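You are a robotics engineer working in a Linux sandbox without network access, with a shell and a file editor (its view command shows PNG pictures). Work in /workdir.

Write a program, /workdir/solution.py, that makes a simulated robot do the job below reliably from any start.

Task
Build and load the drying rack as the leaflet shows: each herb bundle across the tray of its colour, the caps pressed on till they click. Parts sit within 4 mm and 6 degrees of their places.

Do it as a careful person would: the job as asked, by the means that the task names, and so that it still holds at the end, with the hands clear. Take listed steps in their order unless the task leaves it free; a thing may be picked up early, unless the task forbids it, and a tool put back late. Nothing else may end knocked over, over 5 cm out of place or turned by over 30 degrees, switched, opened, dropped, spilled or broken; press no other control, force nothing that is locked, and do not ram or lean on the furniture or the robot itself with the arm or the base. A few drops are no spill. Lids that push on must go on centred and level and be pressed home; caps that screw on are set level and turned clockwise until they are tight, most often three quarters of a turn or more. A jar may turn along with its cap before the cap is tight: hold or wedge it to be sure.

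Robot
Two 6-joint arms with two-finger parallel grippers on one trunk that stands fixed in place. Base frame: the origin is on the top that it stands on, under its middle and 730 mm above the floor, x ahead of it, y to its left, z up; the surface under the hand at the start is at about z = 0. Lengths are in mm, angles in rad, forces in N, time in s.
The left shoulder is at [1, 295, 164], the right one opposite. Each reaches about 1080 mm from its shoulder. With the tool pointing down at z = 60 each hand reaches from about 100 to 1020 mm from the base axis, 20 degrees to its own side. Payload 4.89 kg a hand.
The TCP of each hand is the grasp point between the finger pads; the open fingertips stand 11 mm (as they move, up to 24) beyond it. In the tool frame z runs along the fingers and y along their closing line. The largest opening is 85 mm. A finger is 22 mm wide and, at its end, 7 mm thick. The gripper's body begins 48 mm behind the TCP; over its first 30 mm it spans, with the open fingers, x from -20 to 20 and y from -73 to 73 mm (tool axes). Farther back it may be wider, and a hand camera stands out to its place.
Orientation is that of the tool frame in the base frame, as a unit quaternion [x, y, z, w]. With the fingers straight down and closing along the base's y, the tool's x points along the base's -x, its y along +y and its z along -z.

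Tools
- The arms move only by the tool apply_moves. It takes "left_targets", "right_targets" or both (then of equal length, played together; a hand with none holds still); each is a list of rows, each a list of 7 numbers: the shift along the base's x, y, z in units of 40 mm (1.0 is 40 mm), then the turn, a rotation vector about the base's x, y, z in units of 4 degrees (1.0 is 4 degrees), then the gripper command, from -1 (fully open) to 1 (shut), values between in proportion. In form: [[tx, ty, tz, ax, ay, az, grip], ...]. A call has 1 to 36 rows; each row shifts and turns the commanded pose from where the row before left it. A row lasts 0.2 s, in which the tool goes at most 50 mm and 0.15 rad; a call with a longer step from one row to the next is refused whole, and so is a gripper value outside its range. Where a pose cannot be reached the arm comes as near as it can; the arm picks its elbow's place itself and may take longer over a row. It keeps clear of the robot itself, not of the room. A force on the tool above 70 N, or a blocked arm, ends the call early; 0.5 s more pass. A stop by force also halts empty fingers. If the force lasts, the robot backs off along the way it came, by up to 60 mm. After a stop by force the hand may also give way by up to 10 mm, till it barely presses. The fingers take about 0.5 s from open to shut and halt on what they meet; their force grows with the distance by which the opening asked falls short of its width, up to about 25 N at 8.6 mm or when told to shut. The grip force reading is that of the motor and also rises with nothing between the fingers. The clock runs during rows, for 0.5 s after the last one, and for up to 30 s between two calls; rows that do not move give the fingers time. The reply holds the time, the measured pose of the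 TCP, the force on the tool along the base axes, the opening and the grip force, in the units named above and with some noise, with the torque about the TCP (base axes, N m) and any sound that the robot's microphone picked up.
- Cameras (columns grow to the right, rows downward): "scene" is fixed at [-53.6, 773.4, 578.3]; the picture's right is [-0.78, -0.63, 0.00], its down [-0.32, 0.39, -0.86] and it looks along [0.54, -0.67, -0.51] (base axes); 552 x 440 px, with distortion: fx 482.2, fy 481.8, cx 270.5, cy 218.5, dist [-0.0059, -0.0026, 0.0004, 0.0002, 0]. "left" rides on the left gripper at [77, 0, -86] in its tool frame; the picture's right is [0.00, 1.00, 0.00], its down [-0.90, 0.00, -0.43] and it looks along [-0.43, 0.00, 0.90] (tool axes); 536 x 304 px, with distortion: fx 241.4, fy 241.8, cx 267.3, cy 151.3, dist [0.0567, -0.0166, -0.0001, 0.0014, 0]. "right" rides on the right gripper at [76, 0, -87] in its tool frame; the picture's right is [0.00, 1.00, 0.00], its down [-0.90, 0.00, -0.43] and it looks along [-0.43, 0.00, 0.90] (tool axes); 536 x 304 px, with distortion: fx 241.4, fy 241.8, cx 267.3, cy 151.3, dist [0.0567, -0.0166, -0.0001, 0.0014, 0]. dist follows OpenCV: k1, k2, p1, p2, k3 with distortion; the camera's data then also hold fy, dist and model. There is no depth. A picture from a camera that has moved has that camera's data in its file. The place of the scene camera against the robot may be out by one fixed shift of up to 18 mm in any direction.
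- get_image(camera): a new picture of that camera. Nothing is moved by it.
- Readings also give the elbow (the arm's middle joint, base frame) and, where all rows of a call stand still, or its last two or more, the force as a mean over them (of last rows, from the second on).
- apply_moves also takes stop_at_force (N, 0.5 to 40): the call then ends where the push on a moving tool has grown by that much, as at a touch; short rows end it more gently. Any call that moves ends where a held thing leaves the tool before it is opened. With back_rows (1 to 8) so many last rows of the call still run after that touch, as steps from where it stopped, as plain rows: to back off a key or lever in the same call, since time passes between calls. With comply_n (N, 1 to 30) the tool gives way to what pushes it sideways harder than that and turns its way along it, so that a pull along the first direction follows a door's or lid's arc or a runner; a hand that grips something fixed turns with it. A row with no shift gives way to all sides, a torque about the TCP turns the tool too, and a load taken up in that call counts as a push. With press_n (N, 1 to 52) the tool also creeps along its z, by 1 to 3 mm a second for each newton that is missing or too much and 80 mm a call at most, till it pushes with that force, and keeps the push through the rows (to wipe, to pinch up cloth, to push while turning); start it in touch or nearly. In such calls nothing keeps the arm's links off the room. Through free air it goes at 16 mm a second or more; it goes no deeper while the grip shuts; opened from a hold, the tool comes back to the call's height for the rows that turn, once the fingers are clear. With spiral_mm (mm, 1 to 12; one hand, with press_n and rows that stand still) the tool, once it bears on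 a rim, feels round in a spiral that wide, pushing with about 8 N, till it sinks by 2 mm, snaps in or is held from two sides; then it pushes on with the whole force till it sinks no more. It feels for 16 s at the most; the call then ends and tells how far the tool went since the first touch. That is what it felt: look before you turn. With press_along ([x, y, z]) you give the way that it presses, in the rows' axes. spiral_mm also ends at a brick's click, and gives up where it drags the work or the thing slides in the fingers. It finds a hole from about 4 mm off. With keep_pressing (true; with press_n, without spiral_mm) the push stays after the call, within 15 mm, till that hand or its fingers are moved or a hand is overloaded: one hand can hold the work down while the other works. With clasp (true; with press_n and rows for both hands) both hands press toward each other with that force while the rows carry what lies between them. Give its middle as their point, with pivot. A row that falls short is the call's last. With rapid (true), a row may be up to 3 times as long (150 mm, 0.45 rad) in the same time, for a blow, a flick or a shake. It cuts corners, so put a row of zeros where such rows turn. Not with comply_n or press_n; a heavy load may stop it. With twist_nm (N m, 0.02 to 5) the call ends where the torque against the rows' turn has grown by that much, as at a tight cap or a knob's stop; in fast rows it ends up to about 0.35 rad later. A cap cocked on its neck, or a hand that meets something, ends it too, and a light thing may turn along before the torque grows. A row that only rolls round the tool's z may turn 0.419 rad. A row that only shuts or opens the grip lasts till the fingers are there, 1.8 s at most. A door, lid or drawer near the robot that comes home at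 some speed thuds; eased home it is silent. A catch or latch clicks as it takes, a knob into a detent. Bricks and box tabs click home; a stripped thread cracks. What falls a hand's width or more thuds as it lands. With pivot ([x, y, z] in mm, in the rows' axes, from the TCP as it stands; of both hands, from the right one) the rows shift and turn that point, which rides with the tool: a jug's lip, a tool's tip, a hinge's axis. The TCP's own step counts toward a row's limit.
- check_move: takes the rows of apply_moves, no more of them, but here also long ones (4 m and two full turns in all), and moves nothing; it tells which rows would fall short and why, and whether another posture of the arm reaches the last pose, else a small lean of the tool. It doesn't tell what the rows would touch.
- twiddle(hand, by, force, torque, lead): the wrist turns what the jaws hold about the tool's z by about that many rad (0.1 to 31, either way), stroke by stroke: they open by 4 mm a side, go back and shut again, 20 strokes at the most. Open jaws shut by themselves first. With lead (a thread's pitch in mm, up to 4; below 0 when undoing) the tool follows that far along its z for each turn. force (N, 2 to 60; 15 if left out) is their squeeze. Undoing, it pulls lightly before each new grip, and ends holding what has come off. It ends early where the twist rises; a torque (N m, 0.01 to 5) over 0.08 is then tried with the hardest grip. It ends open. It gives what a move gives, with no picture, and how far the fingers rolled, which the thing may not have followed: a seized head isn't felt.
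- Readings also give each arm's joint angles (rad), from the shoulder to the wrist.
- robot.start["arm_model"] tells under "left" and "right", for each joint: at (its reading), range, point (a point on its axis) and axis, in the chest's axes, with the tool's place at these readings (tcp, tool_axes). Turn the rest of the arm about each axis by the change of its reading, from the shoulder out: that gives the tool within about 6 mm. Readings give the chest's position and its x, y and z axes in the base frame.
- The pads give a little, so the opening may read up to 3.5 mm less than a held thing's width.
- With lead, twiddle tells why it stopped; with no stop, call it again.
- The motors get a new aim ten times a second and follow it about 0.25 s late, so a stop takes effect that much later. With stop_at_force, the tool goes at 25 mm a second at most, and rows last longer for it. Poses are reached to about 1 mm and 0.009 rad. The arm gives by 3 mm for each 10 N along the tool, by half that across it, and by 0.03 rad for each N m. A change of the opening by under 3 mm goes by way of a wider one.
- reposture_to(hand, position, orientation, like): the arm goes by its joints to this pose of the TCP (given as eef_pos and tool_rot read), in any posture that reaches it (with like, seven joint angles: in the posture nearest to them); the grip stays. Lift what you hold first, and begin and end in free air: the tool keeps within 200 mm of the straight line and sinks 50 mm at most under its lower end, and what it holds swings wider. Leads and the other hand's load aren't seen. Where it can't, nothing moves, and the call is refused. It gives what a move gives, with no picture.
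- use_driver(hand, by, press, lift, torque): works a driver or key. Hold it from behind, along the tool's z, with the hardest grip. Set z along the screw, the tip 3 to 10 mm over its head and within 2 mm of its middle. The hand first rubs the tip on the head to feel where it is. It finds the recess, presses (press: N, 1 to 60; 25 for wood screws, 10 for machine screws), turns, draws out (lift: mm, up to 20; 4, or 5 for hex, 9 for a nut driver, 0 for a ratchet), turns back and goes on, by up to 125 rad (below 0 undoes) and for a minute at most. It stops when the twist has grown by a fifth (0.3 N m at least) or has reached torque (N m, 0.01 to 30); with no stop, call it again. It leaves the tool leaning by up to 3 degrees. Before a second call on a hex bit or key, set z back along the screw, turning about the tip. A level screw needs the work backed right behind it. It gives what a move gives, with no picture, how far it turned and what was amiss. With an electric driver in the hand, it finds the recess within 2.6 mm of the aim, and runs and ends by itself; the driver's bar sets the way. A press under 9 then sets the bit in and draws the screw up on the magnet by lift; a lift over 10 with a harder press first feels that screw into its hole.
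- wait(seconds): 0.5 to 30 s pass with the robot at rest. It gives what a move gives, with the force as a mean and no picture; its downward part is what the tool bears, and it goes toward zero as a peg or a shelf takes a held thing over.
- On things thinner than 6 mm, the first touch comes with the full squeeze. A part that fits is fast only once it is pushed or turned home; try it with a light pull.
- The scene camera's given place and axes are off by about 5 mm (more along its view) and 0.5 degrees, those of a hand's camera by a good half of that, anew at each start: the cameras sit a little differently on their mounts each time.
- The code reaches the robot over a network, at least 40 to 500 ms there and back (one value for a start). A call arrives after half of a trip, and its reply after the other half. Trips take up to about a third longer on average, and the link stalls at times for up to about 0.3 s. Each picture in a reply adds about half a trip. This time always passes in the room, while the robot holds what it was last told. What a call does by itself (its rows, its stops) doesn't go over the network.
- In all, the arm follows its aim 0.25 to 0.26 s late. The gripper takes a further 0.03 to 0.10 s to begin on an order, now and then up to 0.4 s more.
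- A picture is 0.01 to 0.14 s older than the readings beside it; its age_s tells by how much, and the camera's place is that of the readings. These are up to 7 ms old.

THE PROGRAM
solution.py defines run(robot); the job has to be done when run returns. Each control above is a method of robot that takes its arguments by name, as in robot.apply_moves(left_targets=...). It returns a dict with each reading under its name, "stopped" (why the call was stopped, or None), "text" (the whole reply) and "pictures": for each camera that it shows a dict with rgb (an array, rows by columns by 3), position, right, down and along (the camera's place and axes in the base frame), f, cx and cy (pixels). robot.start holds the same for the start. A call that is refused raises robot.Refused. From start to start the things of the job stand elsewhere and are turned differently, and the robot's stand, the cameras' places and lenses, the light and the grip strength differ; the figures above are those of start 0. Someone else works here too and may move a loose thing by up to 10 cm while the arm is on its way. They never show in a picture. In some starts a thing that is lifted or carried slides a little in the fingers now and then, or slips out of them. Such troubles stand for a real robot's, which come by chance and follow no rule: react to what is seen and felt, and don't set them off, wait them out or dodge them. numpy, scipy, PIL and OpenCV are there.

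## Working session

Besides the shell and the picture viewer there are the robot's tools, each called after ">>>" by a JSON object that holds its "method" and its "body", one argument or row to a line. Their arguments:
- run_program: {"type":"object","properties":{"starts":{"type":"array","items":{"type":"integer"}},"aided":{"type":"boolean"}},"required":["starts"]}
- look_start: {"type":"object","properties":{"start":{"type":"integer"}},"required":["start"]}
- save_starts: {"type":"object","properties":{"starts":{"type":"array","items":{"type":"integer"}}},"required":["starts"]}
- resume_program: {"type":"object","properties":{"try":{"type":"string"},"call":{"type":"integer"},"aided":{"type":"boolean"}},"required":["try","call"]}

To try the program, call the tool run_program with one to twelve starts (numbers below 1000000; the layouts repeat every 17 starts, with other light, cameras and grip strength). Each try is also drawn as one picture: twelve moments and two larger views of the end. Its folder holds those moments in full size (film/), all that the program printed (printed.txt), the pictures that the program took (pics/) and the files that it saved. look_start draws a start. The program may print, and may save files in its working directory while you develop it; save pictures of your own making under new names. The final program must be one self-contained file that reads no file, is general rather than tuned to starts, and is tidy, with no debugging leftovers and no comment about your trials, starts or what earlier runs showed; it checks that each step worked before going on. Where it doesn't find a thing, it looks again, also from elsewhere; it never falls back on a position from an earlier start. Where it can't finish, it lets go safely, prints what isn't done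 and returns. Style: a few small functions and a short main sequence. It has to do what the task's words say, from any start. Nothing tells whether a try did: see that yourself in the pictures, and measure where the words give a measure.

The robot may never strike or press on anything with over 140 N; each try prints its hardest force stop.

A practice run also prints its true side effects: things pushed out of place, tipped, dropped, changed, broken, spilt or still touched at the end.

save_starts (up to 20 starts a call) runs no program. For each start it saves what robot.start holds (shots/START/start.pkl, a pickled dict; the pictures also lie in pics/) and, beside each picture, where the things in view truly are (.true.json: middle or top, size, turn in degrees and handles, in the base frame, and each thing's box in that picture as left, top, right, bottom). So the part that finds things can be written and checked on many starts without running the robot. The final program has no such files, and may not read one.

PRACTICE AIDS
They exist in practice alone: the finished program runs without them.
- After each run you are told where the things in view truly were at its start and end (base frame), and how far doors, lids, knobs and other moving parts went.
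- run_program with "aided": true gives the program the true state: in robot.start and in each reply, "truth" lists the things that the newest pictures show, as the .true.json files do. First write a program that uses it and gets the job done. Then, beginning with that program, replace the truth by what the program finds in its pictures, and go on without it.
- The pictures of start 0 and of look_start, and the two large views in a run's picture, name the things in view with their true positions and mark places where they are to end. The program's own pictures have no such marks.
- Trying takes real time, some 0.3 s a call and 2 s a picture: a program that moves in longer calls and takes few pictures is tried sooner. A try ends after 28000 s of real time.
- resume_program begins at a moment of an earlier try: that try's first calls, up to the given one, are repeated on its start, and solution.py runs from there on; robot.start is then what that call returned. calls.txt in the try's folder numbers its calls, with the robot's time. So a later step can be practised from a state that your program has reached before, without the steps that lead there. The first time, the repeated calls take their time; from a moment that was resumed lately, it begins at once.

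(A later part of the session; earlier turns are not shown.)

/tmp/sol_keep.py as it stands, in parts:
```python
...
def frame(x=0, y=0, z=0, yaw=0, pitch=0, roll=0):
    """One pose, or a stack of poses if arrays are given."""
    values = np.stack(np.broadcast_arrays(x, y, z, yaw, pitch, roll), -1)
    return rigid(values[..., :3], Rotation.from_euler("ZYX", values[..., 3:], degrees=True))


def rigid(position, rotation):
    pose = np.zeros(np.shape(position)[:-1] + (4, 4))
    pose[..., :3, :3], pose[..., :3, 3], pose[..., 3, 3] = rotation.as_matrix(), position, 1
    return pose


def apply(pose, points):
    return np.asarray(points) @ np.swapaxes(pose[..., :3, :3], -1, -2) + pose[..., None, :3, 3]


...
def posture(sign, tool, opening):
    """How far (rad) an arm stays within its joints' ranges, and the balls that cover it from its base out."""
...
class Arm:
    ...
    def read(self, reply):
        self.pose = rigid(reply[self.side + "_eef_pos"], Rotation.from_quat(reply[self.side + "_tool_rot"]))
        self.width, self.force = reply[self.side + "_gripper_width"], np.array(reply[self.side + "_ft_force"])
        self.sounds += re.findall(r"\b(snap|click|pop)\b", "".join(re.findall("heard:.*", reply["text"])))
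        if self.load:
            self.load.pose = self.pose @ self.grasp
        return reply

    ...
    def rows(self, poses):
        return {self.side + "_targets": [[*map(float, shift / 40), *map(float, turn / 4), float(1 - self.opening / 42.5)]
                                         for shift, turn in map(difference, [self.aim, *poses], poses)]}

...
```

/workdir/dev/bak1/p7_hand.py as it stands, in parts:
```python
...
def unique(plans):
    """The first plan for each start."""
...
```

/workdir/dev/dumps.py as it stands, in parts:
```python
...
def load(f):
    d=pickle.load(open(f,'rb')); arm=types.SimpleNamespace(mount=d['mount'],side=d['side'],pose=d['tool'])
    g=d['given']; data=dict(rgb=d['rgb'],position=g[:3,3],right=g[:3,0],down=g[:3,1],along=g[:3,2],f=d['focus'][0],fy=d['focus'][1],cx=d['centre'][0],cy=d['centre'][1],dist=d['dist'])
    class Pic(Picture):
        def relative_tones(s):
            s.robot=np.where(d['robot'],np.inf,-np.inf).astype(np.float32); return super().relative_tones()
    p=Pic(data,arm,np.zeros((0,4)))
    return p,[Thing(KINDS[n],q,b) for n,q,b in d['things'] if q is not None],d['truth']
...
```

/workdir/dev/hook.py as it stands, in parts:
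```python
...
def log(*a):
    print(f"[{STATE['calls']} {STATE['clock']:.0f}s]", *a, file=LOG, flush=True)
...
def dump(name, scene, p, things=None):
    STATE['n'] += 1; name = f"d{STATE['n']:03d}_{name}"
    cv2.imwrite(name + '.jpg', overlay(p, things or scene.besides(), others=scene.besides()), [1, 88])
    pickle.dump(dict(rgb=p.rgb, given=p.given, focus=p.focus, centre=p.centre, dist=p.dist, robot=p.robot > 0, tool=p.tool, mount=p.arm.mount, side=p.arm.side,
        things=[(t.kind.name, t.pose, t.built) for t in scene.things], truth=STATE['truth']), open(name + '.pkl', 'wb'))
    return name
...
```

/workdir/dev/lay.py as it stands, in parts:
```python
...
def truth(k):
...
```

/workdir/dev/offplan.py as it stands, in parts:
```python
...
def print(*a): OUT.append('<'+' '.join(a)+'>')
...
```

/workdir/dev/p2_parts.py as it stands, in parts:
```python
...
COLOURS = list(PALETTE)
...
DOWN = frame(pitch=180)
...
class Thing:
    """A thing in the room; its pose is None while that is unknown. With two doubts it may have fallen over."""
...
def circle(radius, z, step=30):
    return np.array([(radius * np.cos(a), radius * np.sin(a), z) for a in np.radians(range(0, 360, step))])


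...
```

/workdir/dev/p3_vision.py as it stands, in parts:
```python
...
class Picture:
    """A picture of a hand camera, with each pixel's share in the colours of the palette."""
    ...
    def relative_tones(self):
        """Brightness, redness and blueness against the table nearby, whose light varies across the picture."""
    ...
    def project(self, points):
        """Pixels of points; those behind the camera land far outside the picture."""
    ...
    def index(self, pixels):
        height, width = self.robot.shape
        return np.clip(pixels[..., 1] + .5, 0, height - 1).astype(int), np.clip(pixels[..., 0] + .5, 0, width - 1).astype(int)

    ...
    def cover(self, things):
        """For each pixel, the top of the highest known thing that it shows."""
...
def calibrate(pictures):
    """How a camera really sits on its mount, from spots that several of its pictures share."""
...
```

```bash
cd /workdir/runs; grep -n "cap\|survey\|PRINT" 023_start43/log.txt | cut -c1-220 | head -70; cat 023_start43/printed.txt | cut -c1-250 | head -50
```

```text
14:[30 48s]   find cap 8 OK [0.81, 1.0] 0.88 [ 643.2 -252.     0.     8.8] err [-30.8 119.   -0. ] yaw 12.8 tilt 0/0 
15:[30 48s]   find cap 8 OK [0.74, 1.0] 0.85 [ 672.6 -370.2    0.   147.5] err [-1.4  0.8 -0. ] yaw -28.5 tilt 0/0 
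16:[30 48s]   find cap 8 NO  0.61  
17:[30 48s]   find cap 8 NO  0.57  
18:[58 107s]   find cap 8 NO  0.46  
19:[58 107s]   find cap 8 NO  0.46  
20:[86 156s]   find cap 8 NO  0.61  
21:[86 156s]   find cap 8 NO  0.6  
22:[114 206s]   find cap 8 NO  0.14  
23:[114 206s]   find cap 8 NO  0.05  
24:[142 267s] survey [array([-1.7, -2.8,  0.2,  0. ,  0.2, -0. ]), array([ 0.8, -2.1, -0.5, -0.2,  0. , -0.2])] [409.6 -70.    0.  -95.    0.    0. ] err [ 0.6  1.  -0. ] yaw -0.0 tilt 0/0
61:[254 466s] STATE 254_mount_cap
62:[260 482s]   find cap 1 OK [0.61, 0.79] 0.8 [ 644.1 -251.1    0.     8.8] err [-29.9 119.9  -0. ] yaw 12.8 tilt 0/0 d009_find
63:[267 493s]   grasp cap right [  -0.    -9.9   29.9  -90.    25.  -180. ] w 18.2
68:[277 509s] STATE 277_mount_cap
69:[282 522s]   find cap 1 OK [0.78, 0.62] 0.68 [ 674.2 -370.    -0.   147.6] err [ 0.2  1.  -0. ] yaw -28.4 tilt 0/0 d011_find
70:[288 531s]   grasp cap right [  0.    4.9  29.3 -90.  -12.  180. ] w 17.5
76:[299 549s] STATE 299_mount_cap
77:[299 549s] PRINT Trying again: the cap was not found
79:[327 591s]   find cap 8 NO  0.27  
80:[327 591s]   find cap 8 NO  0.23  
81:[355 642s]   find cap 8 NO  0.57  
82:[355 642s]   find cap 8 NO  0.5  
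83:[383 690s]   find cap 8 NO  0.6  
84:[383 690s]   find cap 8 NO  0.5  
85:[411 740s]   find cap 8 NO  0.19  
86:[411 740s]   find cap 8 NO  0.22  
87:[411 740s] PRINT Trying again: the cap was not found
89:[439 786s]   find cap 8 NO  0.27  
90:[439 786s]   find cap 8 NO  0.5  
91:[467 837s]   find cap 8 NO  0.44  
92:[467 837s]   find cap 8 NO  0.45  
93:[495 885s]   find cap 8 NO  0.62  
94:[495 885s]   find cap 8 NO  0.56  
95:[523 935s]   find cap 8 NO  0.35  
96:[523 935s]   find cap 8 NO  0.33  
97:[523 935s] PRINT Trying again: the cap was not found
99:[551 981s]   find cap 8 NO  0.28  
100:[551 981s]   find cap 8 NO  0.29  
101:[579 1032s]   find cap 8 NO  0.47  
102:[579 1032s]   find cap 8 NO  0.47  
103:[607 1080s]   find cap 8 NO  0.58  
104:[607 1080s]   find cap 8 NO  0.53  
105:[635 1130s]   find cap 8 NO  0.31  
106:[635 1130s]   find cap 8 NO  0.19  
107:[635 1130s] PRINT Trying again: the cap was not found
109:[663 1176s]   find cap 8 NO  0.25  
110:[663 1176s]   find cap 8 NO  0.29  
111:[691 1227s]   find cap 8 NO  0.55  
112:[691 1227s]   find cap 8 NO  0.55  
113:[719 1275s]   find cap 8 NO  0.58  
114:[719 1275s]   find cap 8 NO  0.61  
115:[747 1326s]   find cap 8 NO  0.23  
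116:[747 1326s]   find cap 8 NO  0.27  
117:[747 1326s] PRINT Trying again: the cap was not found
119:[775 1371s]   find cap 8 NO  0.25  
120:[775 1371s]   find cap 8 NO  0.26  
121:[803 1422s]   find cap 8 NO  0.45  
122:[803 1422s]   find cap 8 NO  0.47  
123:[831 1470s]   find cap 8 NO  0.6  
124:[831 1470s]   find cap 8 NO  0.46  
125:[859 1520s]   find cap 8 NO  0.31  
126:[859 1520s]   find cap 8 NO  0.3  
127:[859 1520s] PRINT Trying again: the cap was not found
129:[887 1566s]   find cap 8 NO  0.55  
130:[887 1566s]   find cap 8 NO  0.58  
131:[915 1617s]   find cap 8 NO  0.57  
132:[915 1617s]   find cap 8 NO  0.57  
133:[943 1665s]   find cap 8 NO  0.59  
134:[943 1665s]   find cap 8 NO  0.6  
Trying again: the cap was not found
Trying again: the cap was not found
Trying again: the cap was not found
Trying again: the cap was not found
Trying again: the cap was not found
Trying again: the cap was not found
Trying again: the cap was not found
Not finished, because the cap was not found. Not in place: green tray, yellow tray, red tray, purple tray, mint bundle, chamomile bundle, rose bundle, lavender bundle, cap, cap, sign.
```

```bash
cd /workdir/runs/023_start43; ls pics | head -20; ls pics | wc -l; sed -n 1,16p log.txt | cut -c1-200; python3 - <<'E'
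import pickle,glob
T=pickle.load(open(sorted(glob.glob('d*.pkl'))[0],'rb'))['truth']
for u in T: print(u['name'],u['centre'],u['yaw'])
E
cd pics; python3 - <<'E'
import cv2,glob,numpy as np
fs=sorted(glob.glob('*.png'))[:14]; print(fs)
ims=[cv2.imread(f) for f in fs if 'scene' not in f][2:10]
cv2.imwrite('/tmp/m.png',np.vstack([np.hstack(ims[i:i+2]) for i in range(0,8,2)]))
E
```

```text
000_left.json
000_left.png
000_right.json
000_right.png
000_scene.json
000_scene.png
008_right.json
008_right.png
012_right.json
012_right.png
015_right.json
015_right.png
019_right.json
019_right.png
025_left.json
025_left.png
029_left.json
029_left.png
032_left.json
032_left.png
570
[0 0s] STATE 0_outer
[30 48s]   find green tray 8 OK [0.81, 1.0] 0.37 [ 200.7 -260.1    0.    67.6] err [-0.3  0.9 -0. ] yaw -0.4 tilt 0/0 
[30 48s]   find yellow tray 8 OK [0.68, 1.0] 0.25 [197.  195.1   0.   10. ] err [-0.   1.1 -0. ] yaw 0.0 tilt 0/0 
[30 48s]   find red tray 8 OK [0.67, 1.0] 0.21 [ 273.8 -511.7    0.  -113.1] err [-0.2  0.3 -0. ] yaw -0.1 tilt 0/0 
[30 48s]   find purple tray 8 OK [0.8, 1.0] 0.29 [196.7 -55.9   0.   57.6] err [ 0.7  0.1 -0. ] yaw 0.6 tilt 0/0 
[30 48s]   find mint bundle 8 OK [0.97, 1.0] 0.29 [ 414.4 -434.6    0.    49.9] err [-1.6  1.4  0. ] yaw 0.9 tilt 0/0 
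[30 48s]   find chamomile bundle 8 OK [0.83, 1.0] 0.29 [ 476.6 -320.2    0.   -58. ] err [-2.4  1.8 -0. ] yaw 0.0 tilt 0/0 
[30 48s]   find rose bundle 8 OK [0.73, 1.0] 0.29 [ 370.1 -320.5    0.    51.6] err [0.1 1.5 0. ] yaw 0.6 tilt 0/0 
[30 48s]   find lavender bundle 8 OK [0.73, 1.0] 0.29 [ 577.6 -515.7    0.    62.8] err [-3.4  3.3  0. ] yaw 0.8 tilt 0/0 
[30 48s]   find foot 8 OK [0.5, 1.0] 0.65 [409.5 -70.9   0.  -95. ] err [ 0.5  0.1 -0. ] yaw 0.0 tilt 0/0 
[30 48s]   find top rail 8 OK [0.91, 1.0] 0.6 [341.  328.5   0.  -89.3] err [ 1.  -0.5 -0. ] yaw -0.3 tilt 0/0 
[30 48s]   find top rail 8 OK [0.82, 1.0] 0.62 [495.3 344.6   0.   24.8] err [ 1.3 -0.4 -0. ] yaw -0.2 tilt 0/0 
[30 48s]   find holder 8 OK [0.59, 0.89] 0.43 [438.7 104.9   0.   -0.8]  
[30 48s]   find cap 8 OK [0.81, 1.0] 0.88 [ 643.2 -252.     0.     8.8] err [-30.8 119.   -0. ] yaw 12.8 tilt 0/0 
[30 48s]   find cap 8 OK [0.74, 1.0] 0.85 [ 672.6 -370.2    0.   147.5] err [-1.4  0.8 -0. ] yaw -28.5 tilt 0/0 
[30 48s]   find cap 8 NO  0.61  
rack foot [409.0, -71.0, 16.0] -95.0
ladder side [438.0, 137.0, 121.0] -90.0
top rail [340.0, 329.0, 6.0] -89.0
ladder side [438.0, 73.0, 121.0] -90.0
top rail [494.0, 345.0, 6.0] 25.0
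green drying tray [201.0, -261.0, 12.0] 68.0
mint bundle [416.0, -436.0, 9.0] -131.0
yellow drying tray [197.0, 194.0, 12.0] 10.0
chamomile bundle [479.0, -322.0, 9.0] -58.0
red drying tray [274.0, -512.0, 12.0] -113.0
rose bundle [370.0, -322.0, 9.0] -129.0
purple drying tray [196.0, -56.0, 12.0] 57.0
lavender bundle [581.0, -519.0, 9.0] 62.0
drying sign [438.0, 203.0, 54.0] 0.0
dowel cap [674.0, -371.0, 9.0] 176.0
dowel cap [385.0, -243.0, 9.0] -82.0
['000_left.png', '000_right.png', '000_scene.png', '008_right.png', '012_right.png', '015_right.png', '019_right.png', '025_left.png', '029_left.png', '032_left.png', '036_left.png', '043_right.png', '047_right.png', '050_right.png']
```

View /tmp/m.png

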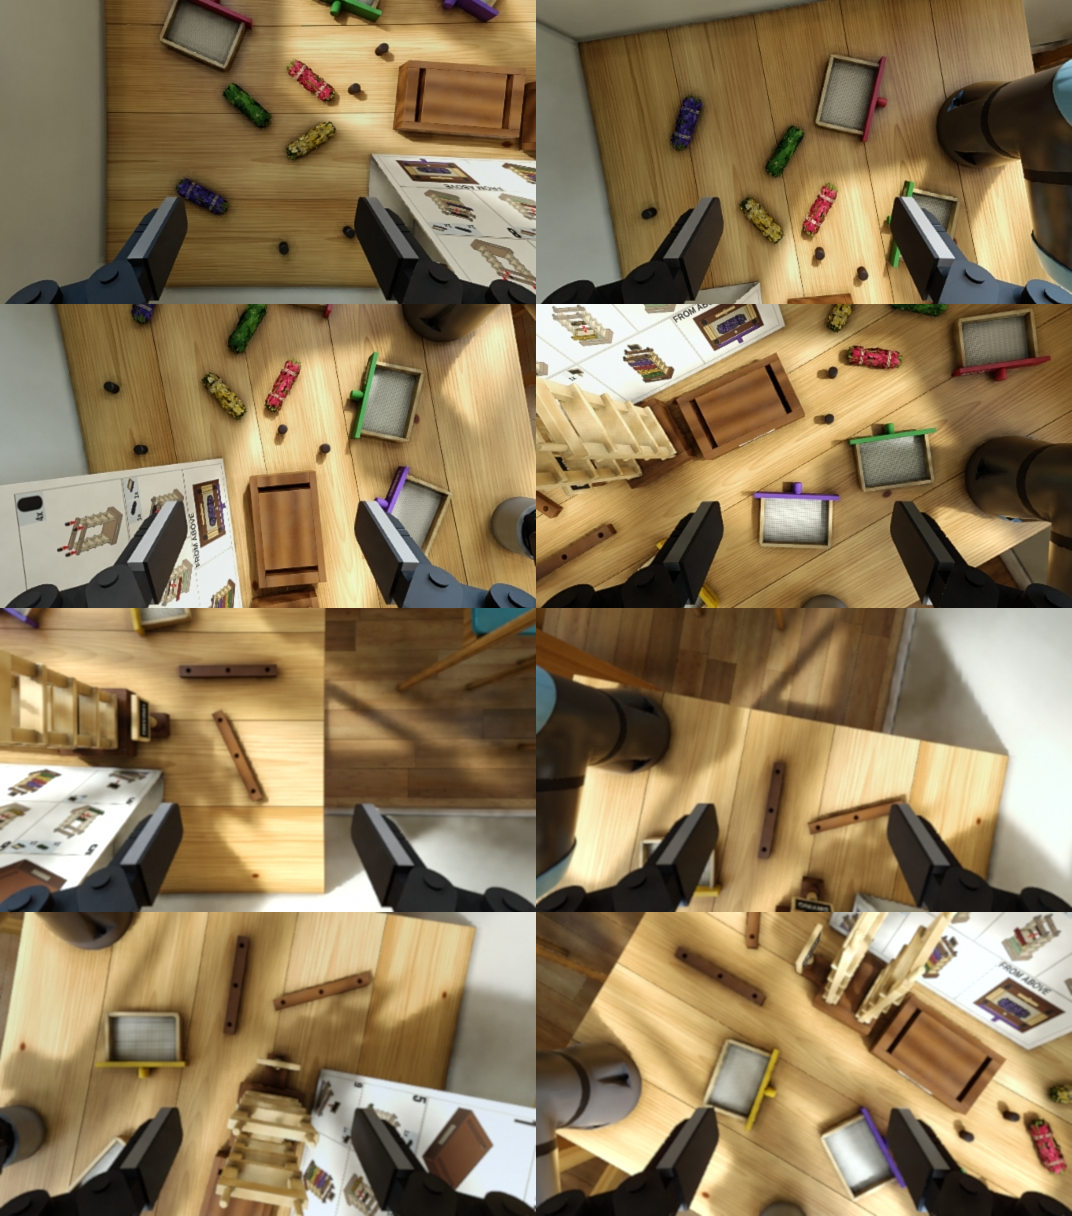

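```bash
cd /workdir/dev; cat off.py; cat ../runs/023_start43/pics/008_right.json | head -c 1500; echo; head -12 ../runs/023_start43/calls.txt | cut -c1-200; ls ../runs | tr '\n' ' '; nproc
```

```text
import pickle,glob,sys,time,types
sys.path.insert(0,'/workdir/dev')
for f in ('p1_geom','p2_parts','p3_vision','p4_body'): exec(open(f'/workdir/dev/{f}.py').read())
from lay import truth
def survey(k):
    run=glob.glob(f'/workdir/runs/00[78]_start{k}')[0]; out=[]
    for h,sg in(('r',-1),('l',1)):
        arm=types.SimpleNamespace(mount=np.eye(4),table_tone=None,side=h)
        for i in range(4):
            d,p,R,_,_=pickle.load(open(f'{run}/{h}s{i}.pkl','rb')); arm.pose=rigid(p,Rotation.from_matrix(R))
            balls=np.vstack([posture(sg,arm.pose,85)[1],posture(-sg,frame(430,-sg*430,360)@DOWN,85)[1]])
            out.append(Picture(d,arm,balls))
    return out
PCOL=np.array([(120,170,210),(80,120,150),(190,230,250),(65,25,5),(30,60,110),(-30,-60,-110),(90,90,90),(0,170,0),(0,230,255),(0,0,230),(200,0,140)])
def classes(p):
    im=(p.shares@PCOL).clip(0,255).astype(np.uint8); im[p.robot>0]//=2; return im
def overlay(p,things,f=2,others=()):
    im=cv2.resize(p.rgb[...,::-1],None,fx=f,fy=f,interpolation=cv2.INTER_CUBIC); S=Solids([*things,*others])
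    for t in things:
        if t.kind is CORNER: continue
        m,s=edge_points(t,p,S)
        for a,b in zip(p.project(apply(t.pose,m-s*.25)),p.project(apply(t.pose,m+s*.25))):
            if abs(a).max()<1000 and abs(b).max()<1000: cv2.line(im,tuple((((a+.5)*f-.5)*16).astype(int)),tuple((((b+.5)*f-.5)*16).astype(int)),(255,255,0),1,cv2.LINE_AA,4)
    return im
def sheet(ims,cols,out='/tmp/a.png'):
    h=max(i.shape[0] for i in ims); w=max(i.shape[1] for i in ims)
    ims=[np.pad(i,((0,h-i.shape[0]),(0,w-i.shape[1]),(0,0))) for i in ims]
    while len(ims)%cols: ims.append(ims[0]*0)
    cv2.imwrite(out,np.vstack([np.hstack(ims[i:i+cols]) for i in range(0,len(ims),cols)]))
NAME={'foot':'rack foot','top rail':'top rail','cap':'dowel cap','sign':'drying sign','ladder side':'ladder side'}
def err(t,T):
    n=NAME.get(t.kind.name,t.kind.name.replace(' tray',' drying tray'))
    if t.kind is HOLDER: return np.r_[t.pose[:2,3]-(438,T[1]['centre'][1]-32),heading(t.pose)]
    if t.kind is LEAFLET: return np.r_[t.pose[:2,3]-(535.5,T[1]['centre'][1]-232),heading(t.pose)]
    if t.kind is CORNER: return np.r_[t.pose[:2,3]-(745,T[1]['centre'][1]-832),heading(t.pose)]
    c=[u for u in T if u['name']==n]
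    if not c: return None
    u=min(c,key=lambda u:norm(t.pose[:2,3]-u['centre'][:2])); per=360 if 'tray' in n else 180
    e=np.r_[t.pose[:2,3]-u['centre'][:2],0 if t.kind is CAP else (heading(t.pose)-u['yaw']+per/2)%per-per/2]
    return None if t.kind is CAP and len(c)<4 and norm(e)>15 else e
{"position": [500.5, -399.0, 449.9], "right": [-0.0007, 1.0, -0.0004], "down": [1.0, 0.0007, 0.0012], "along": [0.0012, -0.0004, -1.0], "f": 241.4, "cx": 267.3, "cy": 151.3, "fy": 241.8, "dist": [0.0567, -0.0166, -0.0001, 0.0014, 0], "model": "radial", "age_s": 0.039}
1 2.2 s apply_moves
2 4.6 s apply_moves
3 4.8 s check_move
4 9.7 s apply_moves
5 10.0 s check_move
6 12.9 s apply_moves
7 13.1 s get_image
8 13.6 s check_move
9 17.3 s apply_moves
10 17.5 s get_image
11 17.9 s check_move
12 21.1 s apply_moves
002_start1 003_start0 004_start0 005_start0 006_start0 007_start0 007_start1 007_start2 007_start3 007_start4 007_start5 007_start6 007_start7 007_start8 008_start10 008_start11 008_start12 008_start13 008_start14 008_start15 008_start16 008_start9 009_start4 010_start4 011_start4 012_start4 013_start4 014_start0 014_start1 014_start11 014_start13 014_start3 014_start4 015_start10 015_start12 015_start14 015_start15 015_start16 015_start2 015_start21 015_start5 015_start6 015_start7 015_start8 015_start9 016_start14 017_start11 017_start13 017_start6 017_start9 018_start0 018_start12 018_start14 018_start15 018_start16 018_start6 019_start12 019_start14 019_start16 019_start3 019_start5 019_start6 019_start7 019_start9 020_start6 021_start6 022_start17 022_start18 022_start19 022_start23 022_start25 022_start27 022_start28 022_start30 022_start31 022_start32 022_start33 022_start38 023_start34 023_start37 023_start39 023_start40 023_start41 023_start43 023_start44 023_start45 023_start46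 023_start47 023_start48 023_start55 2
```

```bash
cd /workdir/runs; sed -n 1,75p 023_start48/log.txt | cut -c1-220
```

```text
[0 0s] STATE 0_outer
[30 41s]   find green tray 8 OK [0.81, 1.0] 0.23 [ 215.5 -273.5    0.     9.3] err [ 0.5  0.5 -0. ] yaw 0.3 tilt 0/0 
[30 41s]   find yellow tray 8 OK [0.85, 1.0] 0.49 [192.9 225.7   0.  136.1] err [-0.1 -0.3 -0. ] yaw 0.1 tilt 0/0 
[30 41s]   find red tray 8 OK [0.77, 1.0] 0.26 [ 234.4 -515.5    0.   126.6] err [0.4 0.5 0. ] yaw -0.4 tilt 0/0 
[30 41s]   find purple tray 8 OK [0.82, 1.0] 0.27 [ 199.8 -124.9    0.     1.4] err [0.8 0.1 0. ] yaw 0.4 tilt 0/0 
[30 41s]   find mint bundle 8 OK [0.94, 1.0] 0.27 [ 593.5 -358.1    0.   171.6] err [ 1.5 -0.1  0. ] yaw -0.4 tilt 0/0 
[30 41s]   find chamomile bundle 8 OK [0.82, 1.0] 0.27 [ 499.3 -314.2    0.   -86.6] err [ 0.3  1.8 -0. ] yaw 0.4 tilt 0/0 
[30 41s]   find rose bundle 8 OK [0.65, 1.0] 0.27 [ 377.4 -224.3    0.  -110.2] err [-1.6 -1.3  0. ] yaw 1.8 tilt 0/0 
[30 41s]   find lavender bundle 8 OK [0.75, 1.0] 0.27 [ 483.8 -435.     0.     0.3] err [ 0.8  1.  -0. ] yaw 0.3 tilt 0/0 
[30 41s]   find foot 8 OK [0.77, 1.0] 0.67 [406.3 -62.9   0.   -6.8] err [0.3 0.1 0. ] yaw 0.2 tilt 0/0 
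[30 41s]   find top rail 8 OK [0.91, 1.0] 0.78 [327.2 320.3   0.  -86.3] err [ 0.2 -0.7 -0. ] yaw -0.3 tilt 0/0 
[30 41s]   find top rail 8 OK [0.86, 1.0] 0.82 [558.4 333.2   0.   86.5] err [-0.6 -0.8 -0. ] yaw -0.5 tilt 0/0 
[30 41s]   find holder 8 OK [0.74, 0.89] 0.56 [438.6 104.6   0.    0.2]  
[30 41s]   find cap 8 OK [0.86, 1.0] 0.77 [ 503.3 -502.5    0.   179.7] err [0.3 0.5 0. ] yaw -21.3 tilt 0/0 
[30 41s]   find cap 8 OK [0.55, 1.0] 0.75 [ 596.4 -478.3    0.   -68.5] err [93.4 24.7  0. ] yaw -89.5 tilt 0/0 
[30 41s]   find cap 8 OK [0.51, 1.0] 0.8 [ 447.5 -200.     0.    91.7] err [  10.5 -235.    -0. ] yaw 14.7 tilt 0/0 
[30 41s]   find cap 8 OK [0.41, 1.0] 0.65 [437.8  34.7   0.   40.2] err [ 0.8 -0.3 -0. ] yaw -36.8 tilt 0/0 
[58 110s] survey [array([ 1.1, -0.3, -3. , -0. ,  0.2,  0.1]), array([-0.1, -1.1,  0.5,  0.1,  0.1, -0.2])] [406.3 -62.5   0.  173.2   0.    0. ] err [0.3 0.5 0. ] yaw 0.2 tilt 0/0
[58 110s] STATE 58_place_foot
[58 110s] STATE 58_clear_round_rack
[62 133s]   find cap 1 NO [0.1, 0.42] 0.54 [437.8  34.7   0.   40.2] err [ 0.8 -0.3 -0. ] yaw -36.8 tilt 0/0 d001_find
[62 133s] PRINT Trying again: the cap is not where it was
[89 172s]   rack 0.71 [-0.3  0.2  0. ] err [0.5 0.2 0. ] yaw 0.2 tilt 0/0 d002_rack
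[89 172s]   find cap 8 NO  0.32  
[103 202s]   find cap 4 NO  0.39  
[131 242s]   find cap 8 NO  0.44  
[144 267s]   find cap 4 NO  0.37  
[172 307s]   find cap 8 NO  0.58  
[186 335s]   find cap 4 NO  0.4  
[214 376s]   find cap 8 NO  0.37  
[227 400s]   find cap 4 OK [0.42, 1.0] 0.78 [437.7  34.5  -0.  -15.9] err [ 0.7 -0.5 -0. ] yaw 87.1 tilt 0/0 
[232 425s]   find cap 1 NO [0.01, 0.42] 0.37 [437.7  34.5  -0.  -15.9] err [ 0.7 -0.5 -0. ] yaw 87.1 tilt 0/0 d003_find
[232 425s] PRINT Trying again: the cap is not where it was
[259 464s]   rack 0.38 [ -1.2 -12.    1. ] err [29.1 -3.   0. ] yaw 0.2 tilt 0/0 d004_rack
[259 464s]   find cap 8 NO  0.38  
[273 494s]   find cap 4 NO  0.56  
[301 534s]   find cap 8 NO  0.53  
[314 560s]   find cap 4 NO  0.61  
[342 599s]   find cap 8 NO  0.6  
[356 628s]   find cap 4 NO  0.47  
[384 668s]   find cap 8 OK [0.52, 1.0] 0.61 [437.7  35.4   0.  -99.3] err [0.7 0.4 0. ] yaw 3.7 tilt 0/0 
[389 692s]   find cap 1 NO [0.02, 0.29] 0.38 [437.7  35.4   0.  -99.3] err [0.7 0.4 0. ] yaw 3.7 tilt 0/0 d005_find
[389 692s] PRINT Trying again: the cap is not where it was
[416 732s]   rack 0.39 [-0.  -0.3  0.1] err [29.1 -2.8  0. ] yaw 0.3 tilt 0/0 d006_rack
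[416 732s]   find cap 8 NO  0.3  
[430 762s]   find cap 4 NO  0.52  
[458 801s]   find cap 8 NO  0.43  
[471 826s]   find cap 4 NO  0.51  
[499 866s]   find cap 8 NO  0.25  
[513 895s]   find cap 4 NO  0.53  
[541 935s]   find cap 8 OK [0.51, 1.0] 0.58 [ 437.8   35.5    0.  -107.9] err [ 0.8  0.5 -0. ] yaw -4.9 tilt 0/0 
[546 959s]   find cap 1 NO [-0.01, 0.25] 0.45 [ 437.8   35.5    0.  -107.9] err [ 0.8  0.5 -0. ] yaw -4.9 tilt 0/0 d007_find
[546 959s] PRINT Trying again: the cap is not where it was
[573 998s]   rack 0.39 [ 0.   0.1 -0. ] err [29.1 -2.9  0. ] yaw 0.2 tilt 0/0 d008_rack
[573 998s]   find cap 8 NO  0.45  
[587 1028s]   find cap 4 NO  0.48  
[615 1067s]   find cap 8 NO  0.45  
[628 1093s]   find cap 4 NO  0.53  
[656 1133s]   find cap 8 NO  0.41  
[670 1161s]   find cap 4 NO  0.5  
[698 1202s]   find cap 8 OK [0.45, 1.0] 0.61 [ 437.8   35.1    0.  -117.4] err [ 0.8  0.1 -0. ] yaw -14.4 tilt 0/0 
[703 1227s]   find cap 1 NO [0.04, 0.25] 0.43 [ 437.8   35.1    0.  -117.4] err [ 0.8  0.1 -0. ] yaw -14.4 tilt 0/0 d009_find
[703 1227s] PRINT Trying again: the cap is not where it was
[730 1266s]   rack 0.38 [-0.   0.1  0. ] err [29.1 -3.   0. ] yaw 0.2 tilt 0/0 d010_rack
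[730 1266s]   find cap 8 NO  0.33  
[744 1296s]   find cap 4 NO  0.42  
[772 1336s]   find cap 8 NO  0.42  
[785 1362s]   find cap 4 NO  0.46  
[813 1401s]   find cap 8 NO  0.65  
[827 1429s]   find cap 4 NO  0.31  
[855 1470s]   find cap 8 OK [0.43, 1.0] 0.62 [437.8  35.6   0.    9. ] err [ 0.8  0.6 -0. ] yaw -68.0 tilt 0/0 
[860 1492s]   find cap 1 OK [0.05, 0.42] 0.5 [438.5  36.5   0.    8.9] err [ 1.5  1.5 -0. ] yaw -68.1 tilt 0/0 d011_find
[869 1503s]   grasp cap right [  -2.6   -9.6   29.9 -105.    25.  -180. ] w 17.3
[878 1514s]   touch 3 True [126.9 -56.9  31.5 140.5  -0.2   0.2] [0.8 0.1 1.3] 17.3
[879 1515s]   touch 6 True [127.1 -57.   31.5 140.6  -0.    0.1] [-0.4  0.2  0.1] 17.3
```

```bash
cd /workdir/runs/023_start48; sed -n 75,120p log.txt | cut -c1-220; grep "reply" log.txt | head; python3 - <<'E'
import pickle,glob,cv2,numpy as np
for f in sorted(glob.glob('d*.pkl')):
    T=pickle.load(open(f,'rb'))['truth']; print(f,[(u['centre'],u['yaw']) for u in T if u['name']=='rack foot'])
ims=[cv2.resize(cv2.imread(f),None,fx=.7,fy=.7) for f in sorted(glob.glob('d*.jpg'))[:4]]
cv2.imwrite('/tmp/m.png',np.vstack([np.hstack(ims[:2]),np.hstack(ims[2:])]))
E
```

```text
[879 1515s]   touch 6 True [127.1 -57.   31.5 140.6  -0.    0.1] [-0.4  0.2  0.1] 17.3
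[880 1516s]   touch 10 True [127.1 -57.   31.1 140.5   0.1  -0.3] [-0.8 -0.2  0.4] 17.3
[880 1516s] PRINT Trying again: something is under the cap
[881 1518s]   touch 8 False [127.5 -56.8  61.5 140.6   0.1  -0.1] [ 0.3  0.5 -0.2] 17.3
[882 1520s]   touch 8 False [126.7 -56.7  92.2 140.6   0.1  -0.1] [0.4 0.2 0.4] 17.3
[886 1529s]   touch 3 True [ -20.3  -88.9   -0.6 -165.4   -0.1   -0.3] [-0.7 -0.1 -0.4] 17.3
[916 1572s]   rack 0.4 [-0.  -0.1 -0. ] err [29.1 -3.   0. ] yaw 0.2 tilt 0/0 d012_rack
[921 1600s]   find cap 1 NO [0.01, 0.25] 0.43 [438.8  33.8   0.    8.8] err [ 0.8 -0.2 -0. ] yaw -65.2 tilt 0/0 d013_find
[921 1600s] PRINT Trying again: the cap is not where it was
[1008 1720s]   FALLEN cap True [438.8  34.5   0.  157.2   0.    0. ] err [0.8 0.5 0. ] yaw 83.2 tilt 0/0 agree 0.52 []
[1008 1720s]   rack 0.39 [-0.1 -0.  -0. ] err [29.2 -2.9  0. ] yaw 0.2 tilt 0/0 d018_rack
[1011 1743s]   find cap 1 NO [0.15, 0.29] 0.49 [438.6  33.5   0.  157.3] err [ 0.6 -0.5  0. ] yaw 83.3 tilt 0/0 d019_find
[1011 1743s] PRINT Not finished, because the cap is not where it was. Not in place: green tray, yellow tray, red tray, purple tray, mint bundle, chamomile bundle, rose bundle, lavender bundle, top rail, top rail, cap, ca
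[1014 1752s] real time 1751.490641117096
d001_find.pkl [([406.0, -63.0, 16.0], 173.0)]
d002_rack.pkl [([406.0, -63.0, 16.0], 173.0)]
d003_find.pkl [([380.0, -48.0, 16.0], 174.0)]
d004_rack.pkl [([380.0, -48.0, 16.0], 174.0)]
d005_find.pkl [([380.0, -48.0, 16.0], 174.0)]
d006_rack.pkl [([380.0, -48.0, 16.0], 174.0)]
d007_find.pkl [([380.0, -48.0, 16.0], 174.0)]
d008_rack.pkl [([380.0, -48.0, 16.0], 174.0)]
d009_find.pkl [([380.0, -48.0, 16.0], 174.0)]
d010_rack.pkl [([380.0, -48.0, 16.0], 174.0)]
d011_find.pkl [([380.0, -48.0, 16.0], 174.0)]
d012_rack.pkl [([380.0, -48.0, 16.0], 174.0)]
d013_find.pkl [([380.0, -48.0, 16.0], 174.0)]
d014_fallen.pkl [([380.0, -48.0, 16.0], 174.0)]
d015_fallen.pkl [([380.0, -48.0, 16.0], 174.0)]
d016_fallen.pkl [([380.0, -48.0, 16.0], 174.0)]
d017_fallen.pkl [([380.0, -48.0, 16.0], 174.0)]
d018_rack.pkl [([380.0, -48.0, 16.0], 174.0)]
d019_find.pkl [([380.0, -48.0, 16.0], 174.0)]
```

View /tmp/m.png

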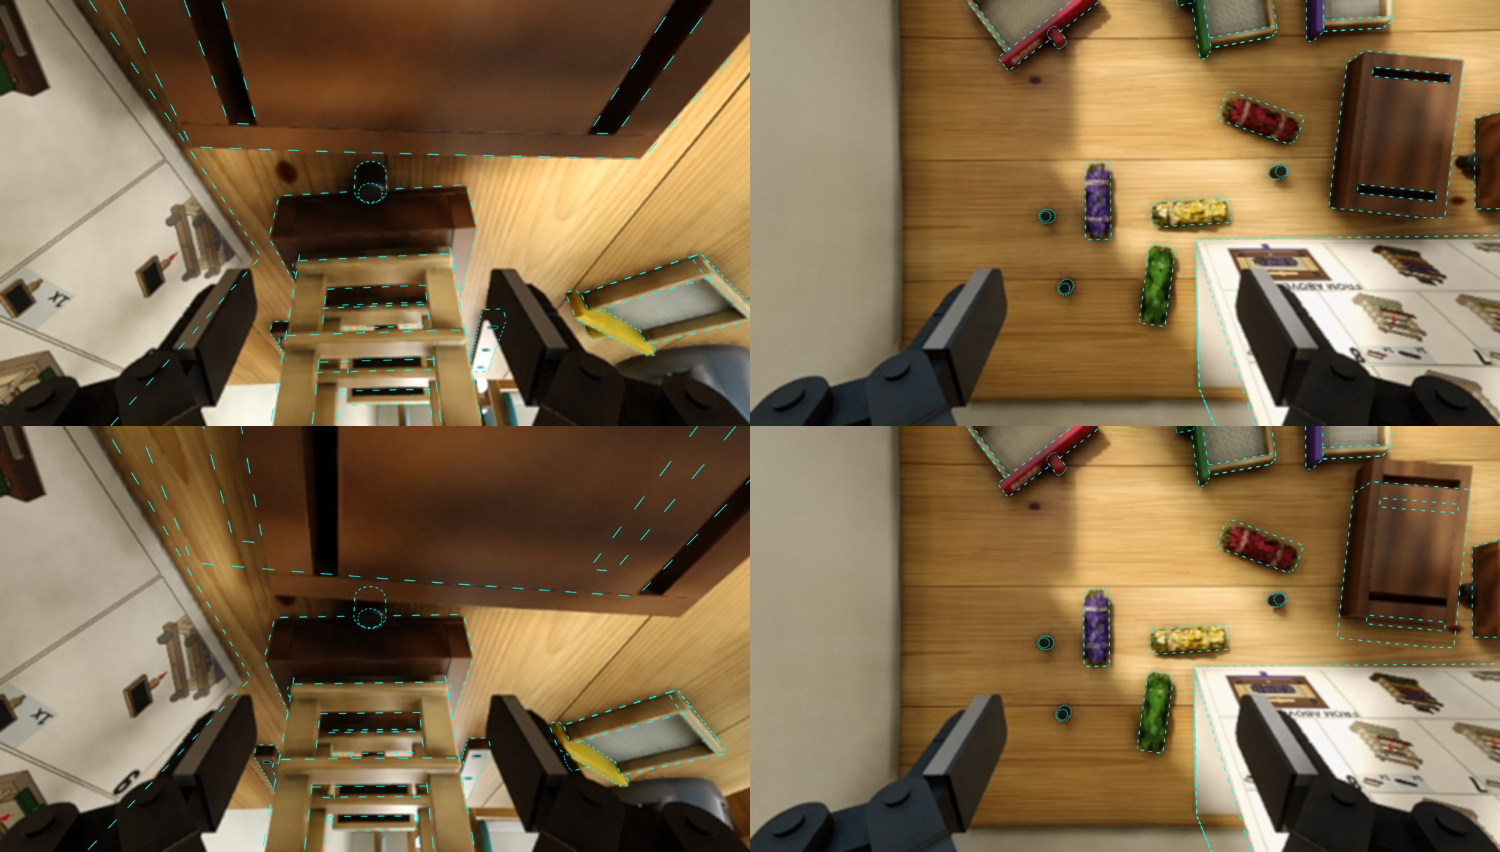

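```bash
cd /workdir/dev; cp -r /workdir/dev /tmp/dev_bak_023; mkdir -p bak2; cp p[1-9]_*.py hook*.py bak2/; cat lay.py; cat > views.py <<'E'
"""the first overview pictures of recorded runs"""
import json,os,re
exec(open('/workdir/dev/dumps.py').read())
CAMT=frame(77,0,-86,pitch=-25.5)
def pic(f,arms,other=None):
    d=json.load(open(f[:-4]+'.json')); d['rgb']=cv2.imread(f)[...,::-1].copy(); side='left' if 'left' in f else 'right'; sg=1 if side=='left' else -1
    g=rigid(d['position'],Rotation.from_matrix(np.c_[d['right'],d['down'],d['along']]))
    arm=arms[side]; arm.pose=g@inv(CAMT)@frame(yaw=0)
    # camera axes: right=+y, down=-x
    arm.pose=g@inv(rigid((77,0,-86),Rotation.from_matrix(np.c_[(0,1,0),(-.9,0,-.43),(-.43,0,.9)])))
    balls=np.vstack([posture(sg,arm.pose,85)[1],posture(-sg,frame(400,-sg*440,380)@DOWN,85)[1]])
    return Picture(d,arm,balls)
def overview_of(run,n=8):
    fs=[f for f in sorted(glob.glob(run+'/pics/*.png'),key=lambda f:int(os.path.basename(f).split('_')[0])) if 'scene' not in f and not os.path.basename(f).startswith('000')][:n]
    arms={s:types.SimpleNamespace(mount=np.eye(4),side=s,sign=g) for s,g in(('left',1),('right',-1))}
    P=[pic(f,arms) for f in fs]
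    cache=f'/tmp/mount_{os.path.basename(run)}.pkl'
    if os.path.exists(cache): M=pickle.load(open(cache,'rb'))
    else: M={s:calibrate([p for p in P[:8] if p.arm.side==s]) for s in arms}; pickle.dump(M,open(cache,'wb'))
    for s in arms: arms[s].mount=M[s]
    return P
def runs():
    out={}
    for r in sorted(glob.glob('/workdir/runs/*_start*')):
        if int(os.path.basename(r)[:3])>=14 and os.path.exists(r+'/log.txt') and 'find green tray 8' in open(r+'/log.txt').read(3000): out[int(r.split('start')[1])]=r
    return out
def layout_caps(k):
    return pickle.load(open('/workdir/dev/caps.pkl','rb'))[k%17]
E
cat > /tmp/caps.py <<'E'
exec(open('/workdir/dev/views.py').read())
R=runs(); print(sorted(R))
out={}
for k in range(17):
    D=pickle.load(open(f'/tmp/det{k}.pkl','rb')); c=[p[:2,3] for n,p in D if n=='cap']
    T=[np.array(u['centre'][:2]) for u in truth(k) if u['name']=='dowel cap']
    out[k]=np.array([next((t for t in T if norm(t-p)<5),p) for p in c]); print(k,len(T),out[k].round().tolist())
pickle.dump(out,open('/workdir/dev/caps.pkl','wb'))
E
python3 /tmp/caps.py
```

```text
import json,glob,pickle,numpy as np,cv2
def truth(k):
    T=[]
    def add(ts):
        for t in ts:
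            if not any(t['name']==u['name'] and np.hypot(*(np.array(t['centre'])-u['centre'])[:2])<8 for u in T): T.append(t)
    for f in sorted(glob.glob(f'/workdir/shots/{k%17}/pics/*.true.json')): add(json.load(open(f))['things'])
    for f in sorted(glob.glob(f'/workdir/runs/00[78]_start{k%17}/?s?.pkl')):
        t=pickle.load(open(f,'rb'))[3]
        if t: add(t)
    return T
COL={'green':(0,160,0),'mint':(0,160,0),'yellow':(0,200,220),'chamomile':(0,200,220),'red':(0,0,220),'rose':(0,0,220),'purple':(200,0,140),'lavender':(200,0,140),'rack':(30,60,110),'ladder':(120,170,200),'top':(30,60,110),'dowel':(0,0,0),'drying':(90,90,90)}
def draw(T,s=.42,title=''):
    im=np.full((int(800*s),int(1300*s),3),255,np.uint8)
    P=lambda x,y:(int((600-y)*s),int((750-x)*s))
    for y in (420,-420): cv2.circle(im,P(60,y),int(75*s),(150,150,150),-1); cv2.circle(im,P(60,y),int(255*s),(200,200,200),1)
    cv2.circle(im,P(0,0),int(45*s),(150,150,150),-1)
    for t in T:
        c=np.array(t['centre'][:2]);a=np.radians(t['yaw']);u=np.array([np.cos(a),np.sin(a)]);v=np.array([-u[1],u[0]]);w,d=t['size'][0]/2,t['size'][1]/2
        col=COL[t['name'].split()[0]]
        cv2.polylines(im,[np.array([P(*(c+u*i*w+v*j*d)) for i,j in((1,1),(1,-1),(-1,-1),(-1,1))])],True,col,2 if 'bundle' in t['name'] else 1)
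        if 'tray' in t['name'] or 'foot' in t['name']: cv2.circle(im,P(*(c-v*d)),4,col,-1)
    cv2.putText(im,title,(5,20),0,.6,0,2); im[-1]=0; im[:,-1]=0
    return im
if __name__=='__main__':
    ims=[draw(truth(k),title=f'{k} n={len(truth(k))}') for k in range(17)]; ims.append(ims[0]*0)
    cv2.imwrite('/tmp/a.png',np.vstack([np.hstack(ims[i:i+3]) for i in range(0,18,3)]))
[0, 1, 2, 3, 4, 5, 6, 7, 8, 9, 10, 11, 12, 13, 14, 15, 16, 17, 18, 19, 21, 23, 25, 27, 28, 30, 31, 32, 33, 34, 37, 38, 39, 40, 41, 43, 44, 45, 46, 47, 48, 55]
0 2 [[486.0, -449.0], [326.0, -99.0], [479.0, -263.0], [489.0, -205.0]]
1 2 [[588.0, -384.0], [529.0, -465.0], [362.0, -463.0], [500.0, -100.0]]
2 3 [[532.0, -369.0], [681.0, -262.0], [547.0, -256.0], [526.0, -183.0]]
3 4 [[581.0, -389.0], [388.0, -255.0], [376.0, -311.0], [502.0, -85.0], [738.0, -198.0]]
4 4 [[518.0, -351.0], [613.0, -284.0], [565.0, -459.0], [428.0, -114.0]]
5 3 [[362.0, -552.0], [565.0, -362.0], [686.0, -345.0], [626.0, -499.0]]
6 2 [[564.0, -327.0], [508.0, -317.0], [299.0, -209.0], [263.0, -367.0]]
7 4 [[568.0, -309.0], [268.0, -145.0], [237.0, -4.0], [435.0, -234.0]]
8 2 [[462.0, -433.0], [372.0, -419.0], [657.0, -286.0], [542.0, -341.0]]
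9 3 [[645.0, -253.0], [674.0, -371.0], [385.0, -243.0], [317.0, -196.0]]
10 2 [[520.0, -328.0], [349.0, -278.0], [476.0, -78.0], [480.0, 20.0]]
11 2 [[574.0, -285.0], [668.0, -324.0], [482.0, -199.0], [204.0, -402.0]]
12 3 [[373.0, -193.0], [415.0, -133.0], [511.0, -235.0], [119.0, -143.0]]
13 2 [[613.0, -343.0], [457.0, -245.0], [486.0, -168.0], [374.0, -543.0]]
14 4 [[503.0, -503.0], [596.0, -479.0], [447.0, -200.0], [437.0, 35.0]]
15 2 [[672.0, -326.0], [589.0, -381.0], [478.0, -409.0], [443.0, -215.0]]
16 2 [[652.0, -337.0], [557.0, -489.0], [408.0, -376.0], [311.0, -444.0]]
```

```bash
cd /workdir/dev; export OMP_NUM_THREADS=1 OPENBLAS_NUM_THREADS=1; python3 - <<'E'
import pickle
d=pickle.load(open('caps.pkl','rb')); d[3]=d[3][:4]; pickle.dump(d,open('caps.pkl','wb'))
E
cat > /tmp/t1.py <<'E'
exec(open('/workdir/dev/views.py').read())
np.set_printoptions(precision=2)
R=runs(); rows=[]; tiles=[]
for k in [int(a) for a in sys.argv[2:]]:
    P=overview_of(R[k]); D=[Thing(KINDS[n],p) for n,p in pickle.load(open(f'/tmp/det{k%17}.pkl','rb')) if n!='cap']
    for p in P:
        tones=p.relative_tones(); cover=p.cover(D)
        for c in layout_caps(k):
            pts=apply(frame(*c),np.vstack([circle(3,17,60),circle(3,9,60)])); r,cc=p.index(p.project(pts))
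            if (cover[r,cc]<0).all():
                rows.append((k,*c,p.arm.sign,*np.median(tones[r,cc],0),p.shares[r,cc,COLOURS.index('black')].mean(),*np.median(p.rgb[r,cc],0)))
pickle.dump(rows,open(sys.argv[1],'wb'))
E
(python3 /tmp/t1.py /tmp/c1.pkl 0 1 2 3 4 5 6 7 8 9 10 11 12 13 14 15 16 17 18 19 21 & python3 /tmp/t1.py /tmp/c2.pkl 23 25 27 28 30 31 32 33 34 37 38 39 40 41 43 44 45 46 47 48 55; wait)
python3 - <<'E'
import pickle,numpy as np,cv2
np.set_printoptions(precision=2,suppress=True,linewidth=200)
A=np.array(pickle.load(open('/tmp/c1.pkl','rb'))+pickle.load(open('/tmp/c2.pkl','rb')))
print(len(A)); print(np.percentile(A[:,4:8],[1,5,25,50,75,95,99],axis=0))
for k in np.unique(A[:,0]):
    B=A[A[:,0]==k]; o=[]
    for c in np.unique(B[:,1:3],axis=0):
        C=B[(B[:,1:3]==c).all(1)]; 
        if C[:,7].mean()<.75: o.append(f"{c.round()} n{len(C)} {C[:,4:8].mean(0)} rgb {C[:,8:].mean(0).round()}")
    if o: print(int(k),*o,sep='\n   ')
E
```

```text
561
[[-1.69 -0.1   0.21  0.21]
 [-1.57 -0.05  0.26  0.58]
 [-1.46  0.01  0.32  0.88]
 [-1.38  0.03  0.36  0.95]
 [-1.28  0.06  0.42  0.97]
 [-0.96  0.1   0.51  0.98]
 [-0.43  0.2   0.58  0.98]]
6
   [ 263. -367.] n4 [-0.81 -0.02  0.43  0.63] rgb [61. 65. 66.]
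11
   [ 204. -402.] n3 [-0.68 -0.08  0.49  0.54] rgb [58. 66. 69.]
13
   [ 374. -543.] n2 [-0.85  0.02  0.43  0.71] rgb [55. 54. 50.]
16
   [ 311. -444.] n4 [-0.9  -0.07  0.55  0.7 ] rgb [37. 45. 47.]
23
   [ 263. -367.] n4 [-0.83 -0.06  0.47  0.67] rgb [49. 58. 63.]
28
   [ 204. -402.] n3 [-0.76 -0.11  0.52  0.55] rgb [45. 52. 56.]
32
   [ 672. -326.] n2 [-1.47  0.07  0.47  0.66] rgb [28. 24. 22.]
33
   [ 311. -444.] n3 [-0.81 -0.01  0.46  0.64] rgb [61. 63. 62.]
34
   [326. -99.] n4 [-1.    0.15  0.27  0.48] rgb [66. 54. 43.]
43
   [ 317. -196.] n5 [-1.19  0.2   0.32  0.37] rgb [63. 50. 44.]
   [ 385. -243.] n5 [-1.23  0.21  0.31  0.35] rgb [60. 46. 41.]
45
   [ 204. -402.] n3 [-0.51 -0.04  0.44  0.3 ] rgb [92. 97. 96.]
```

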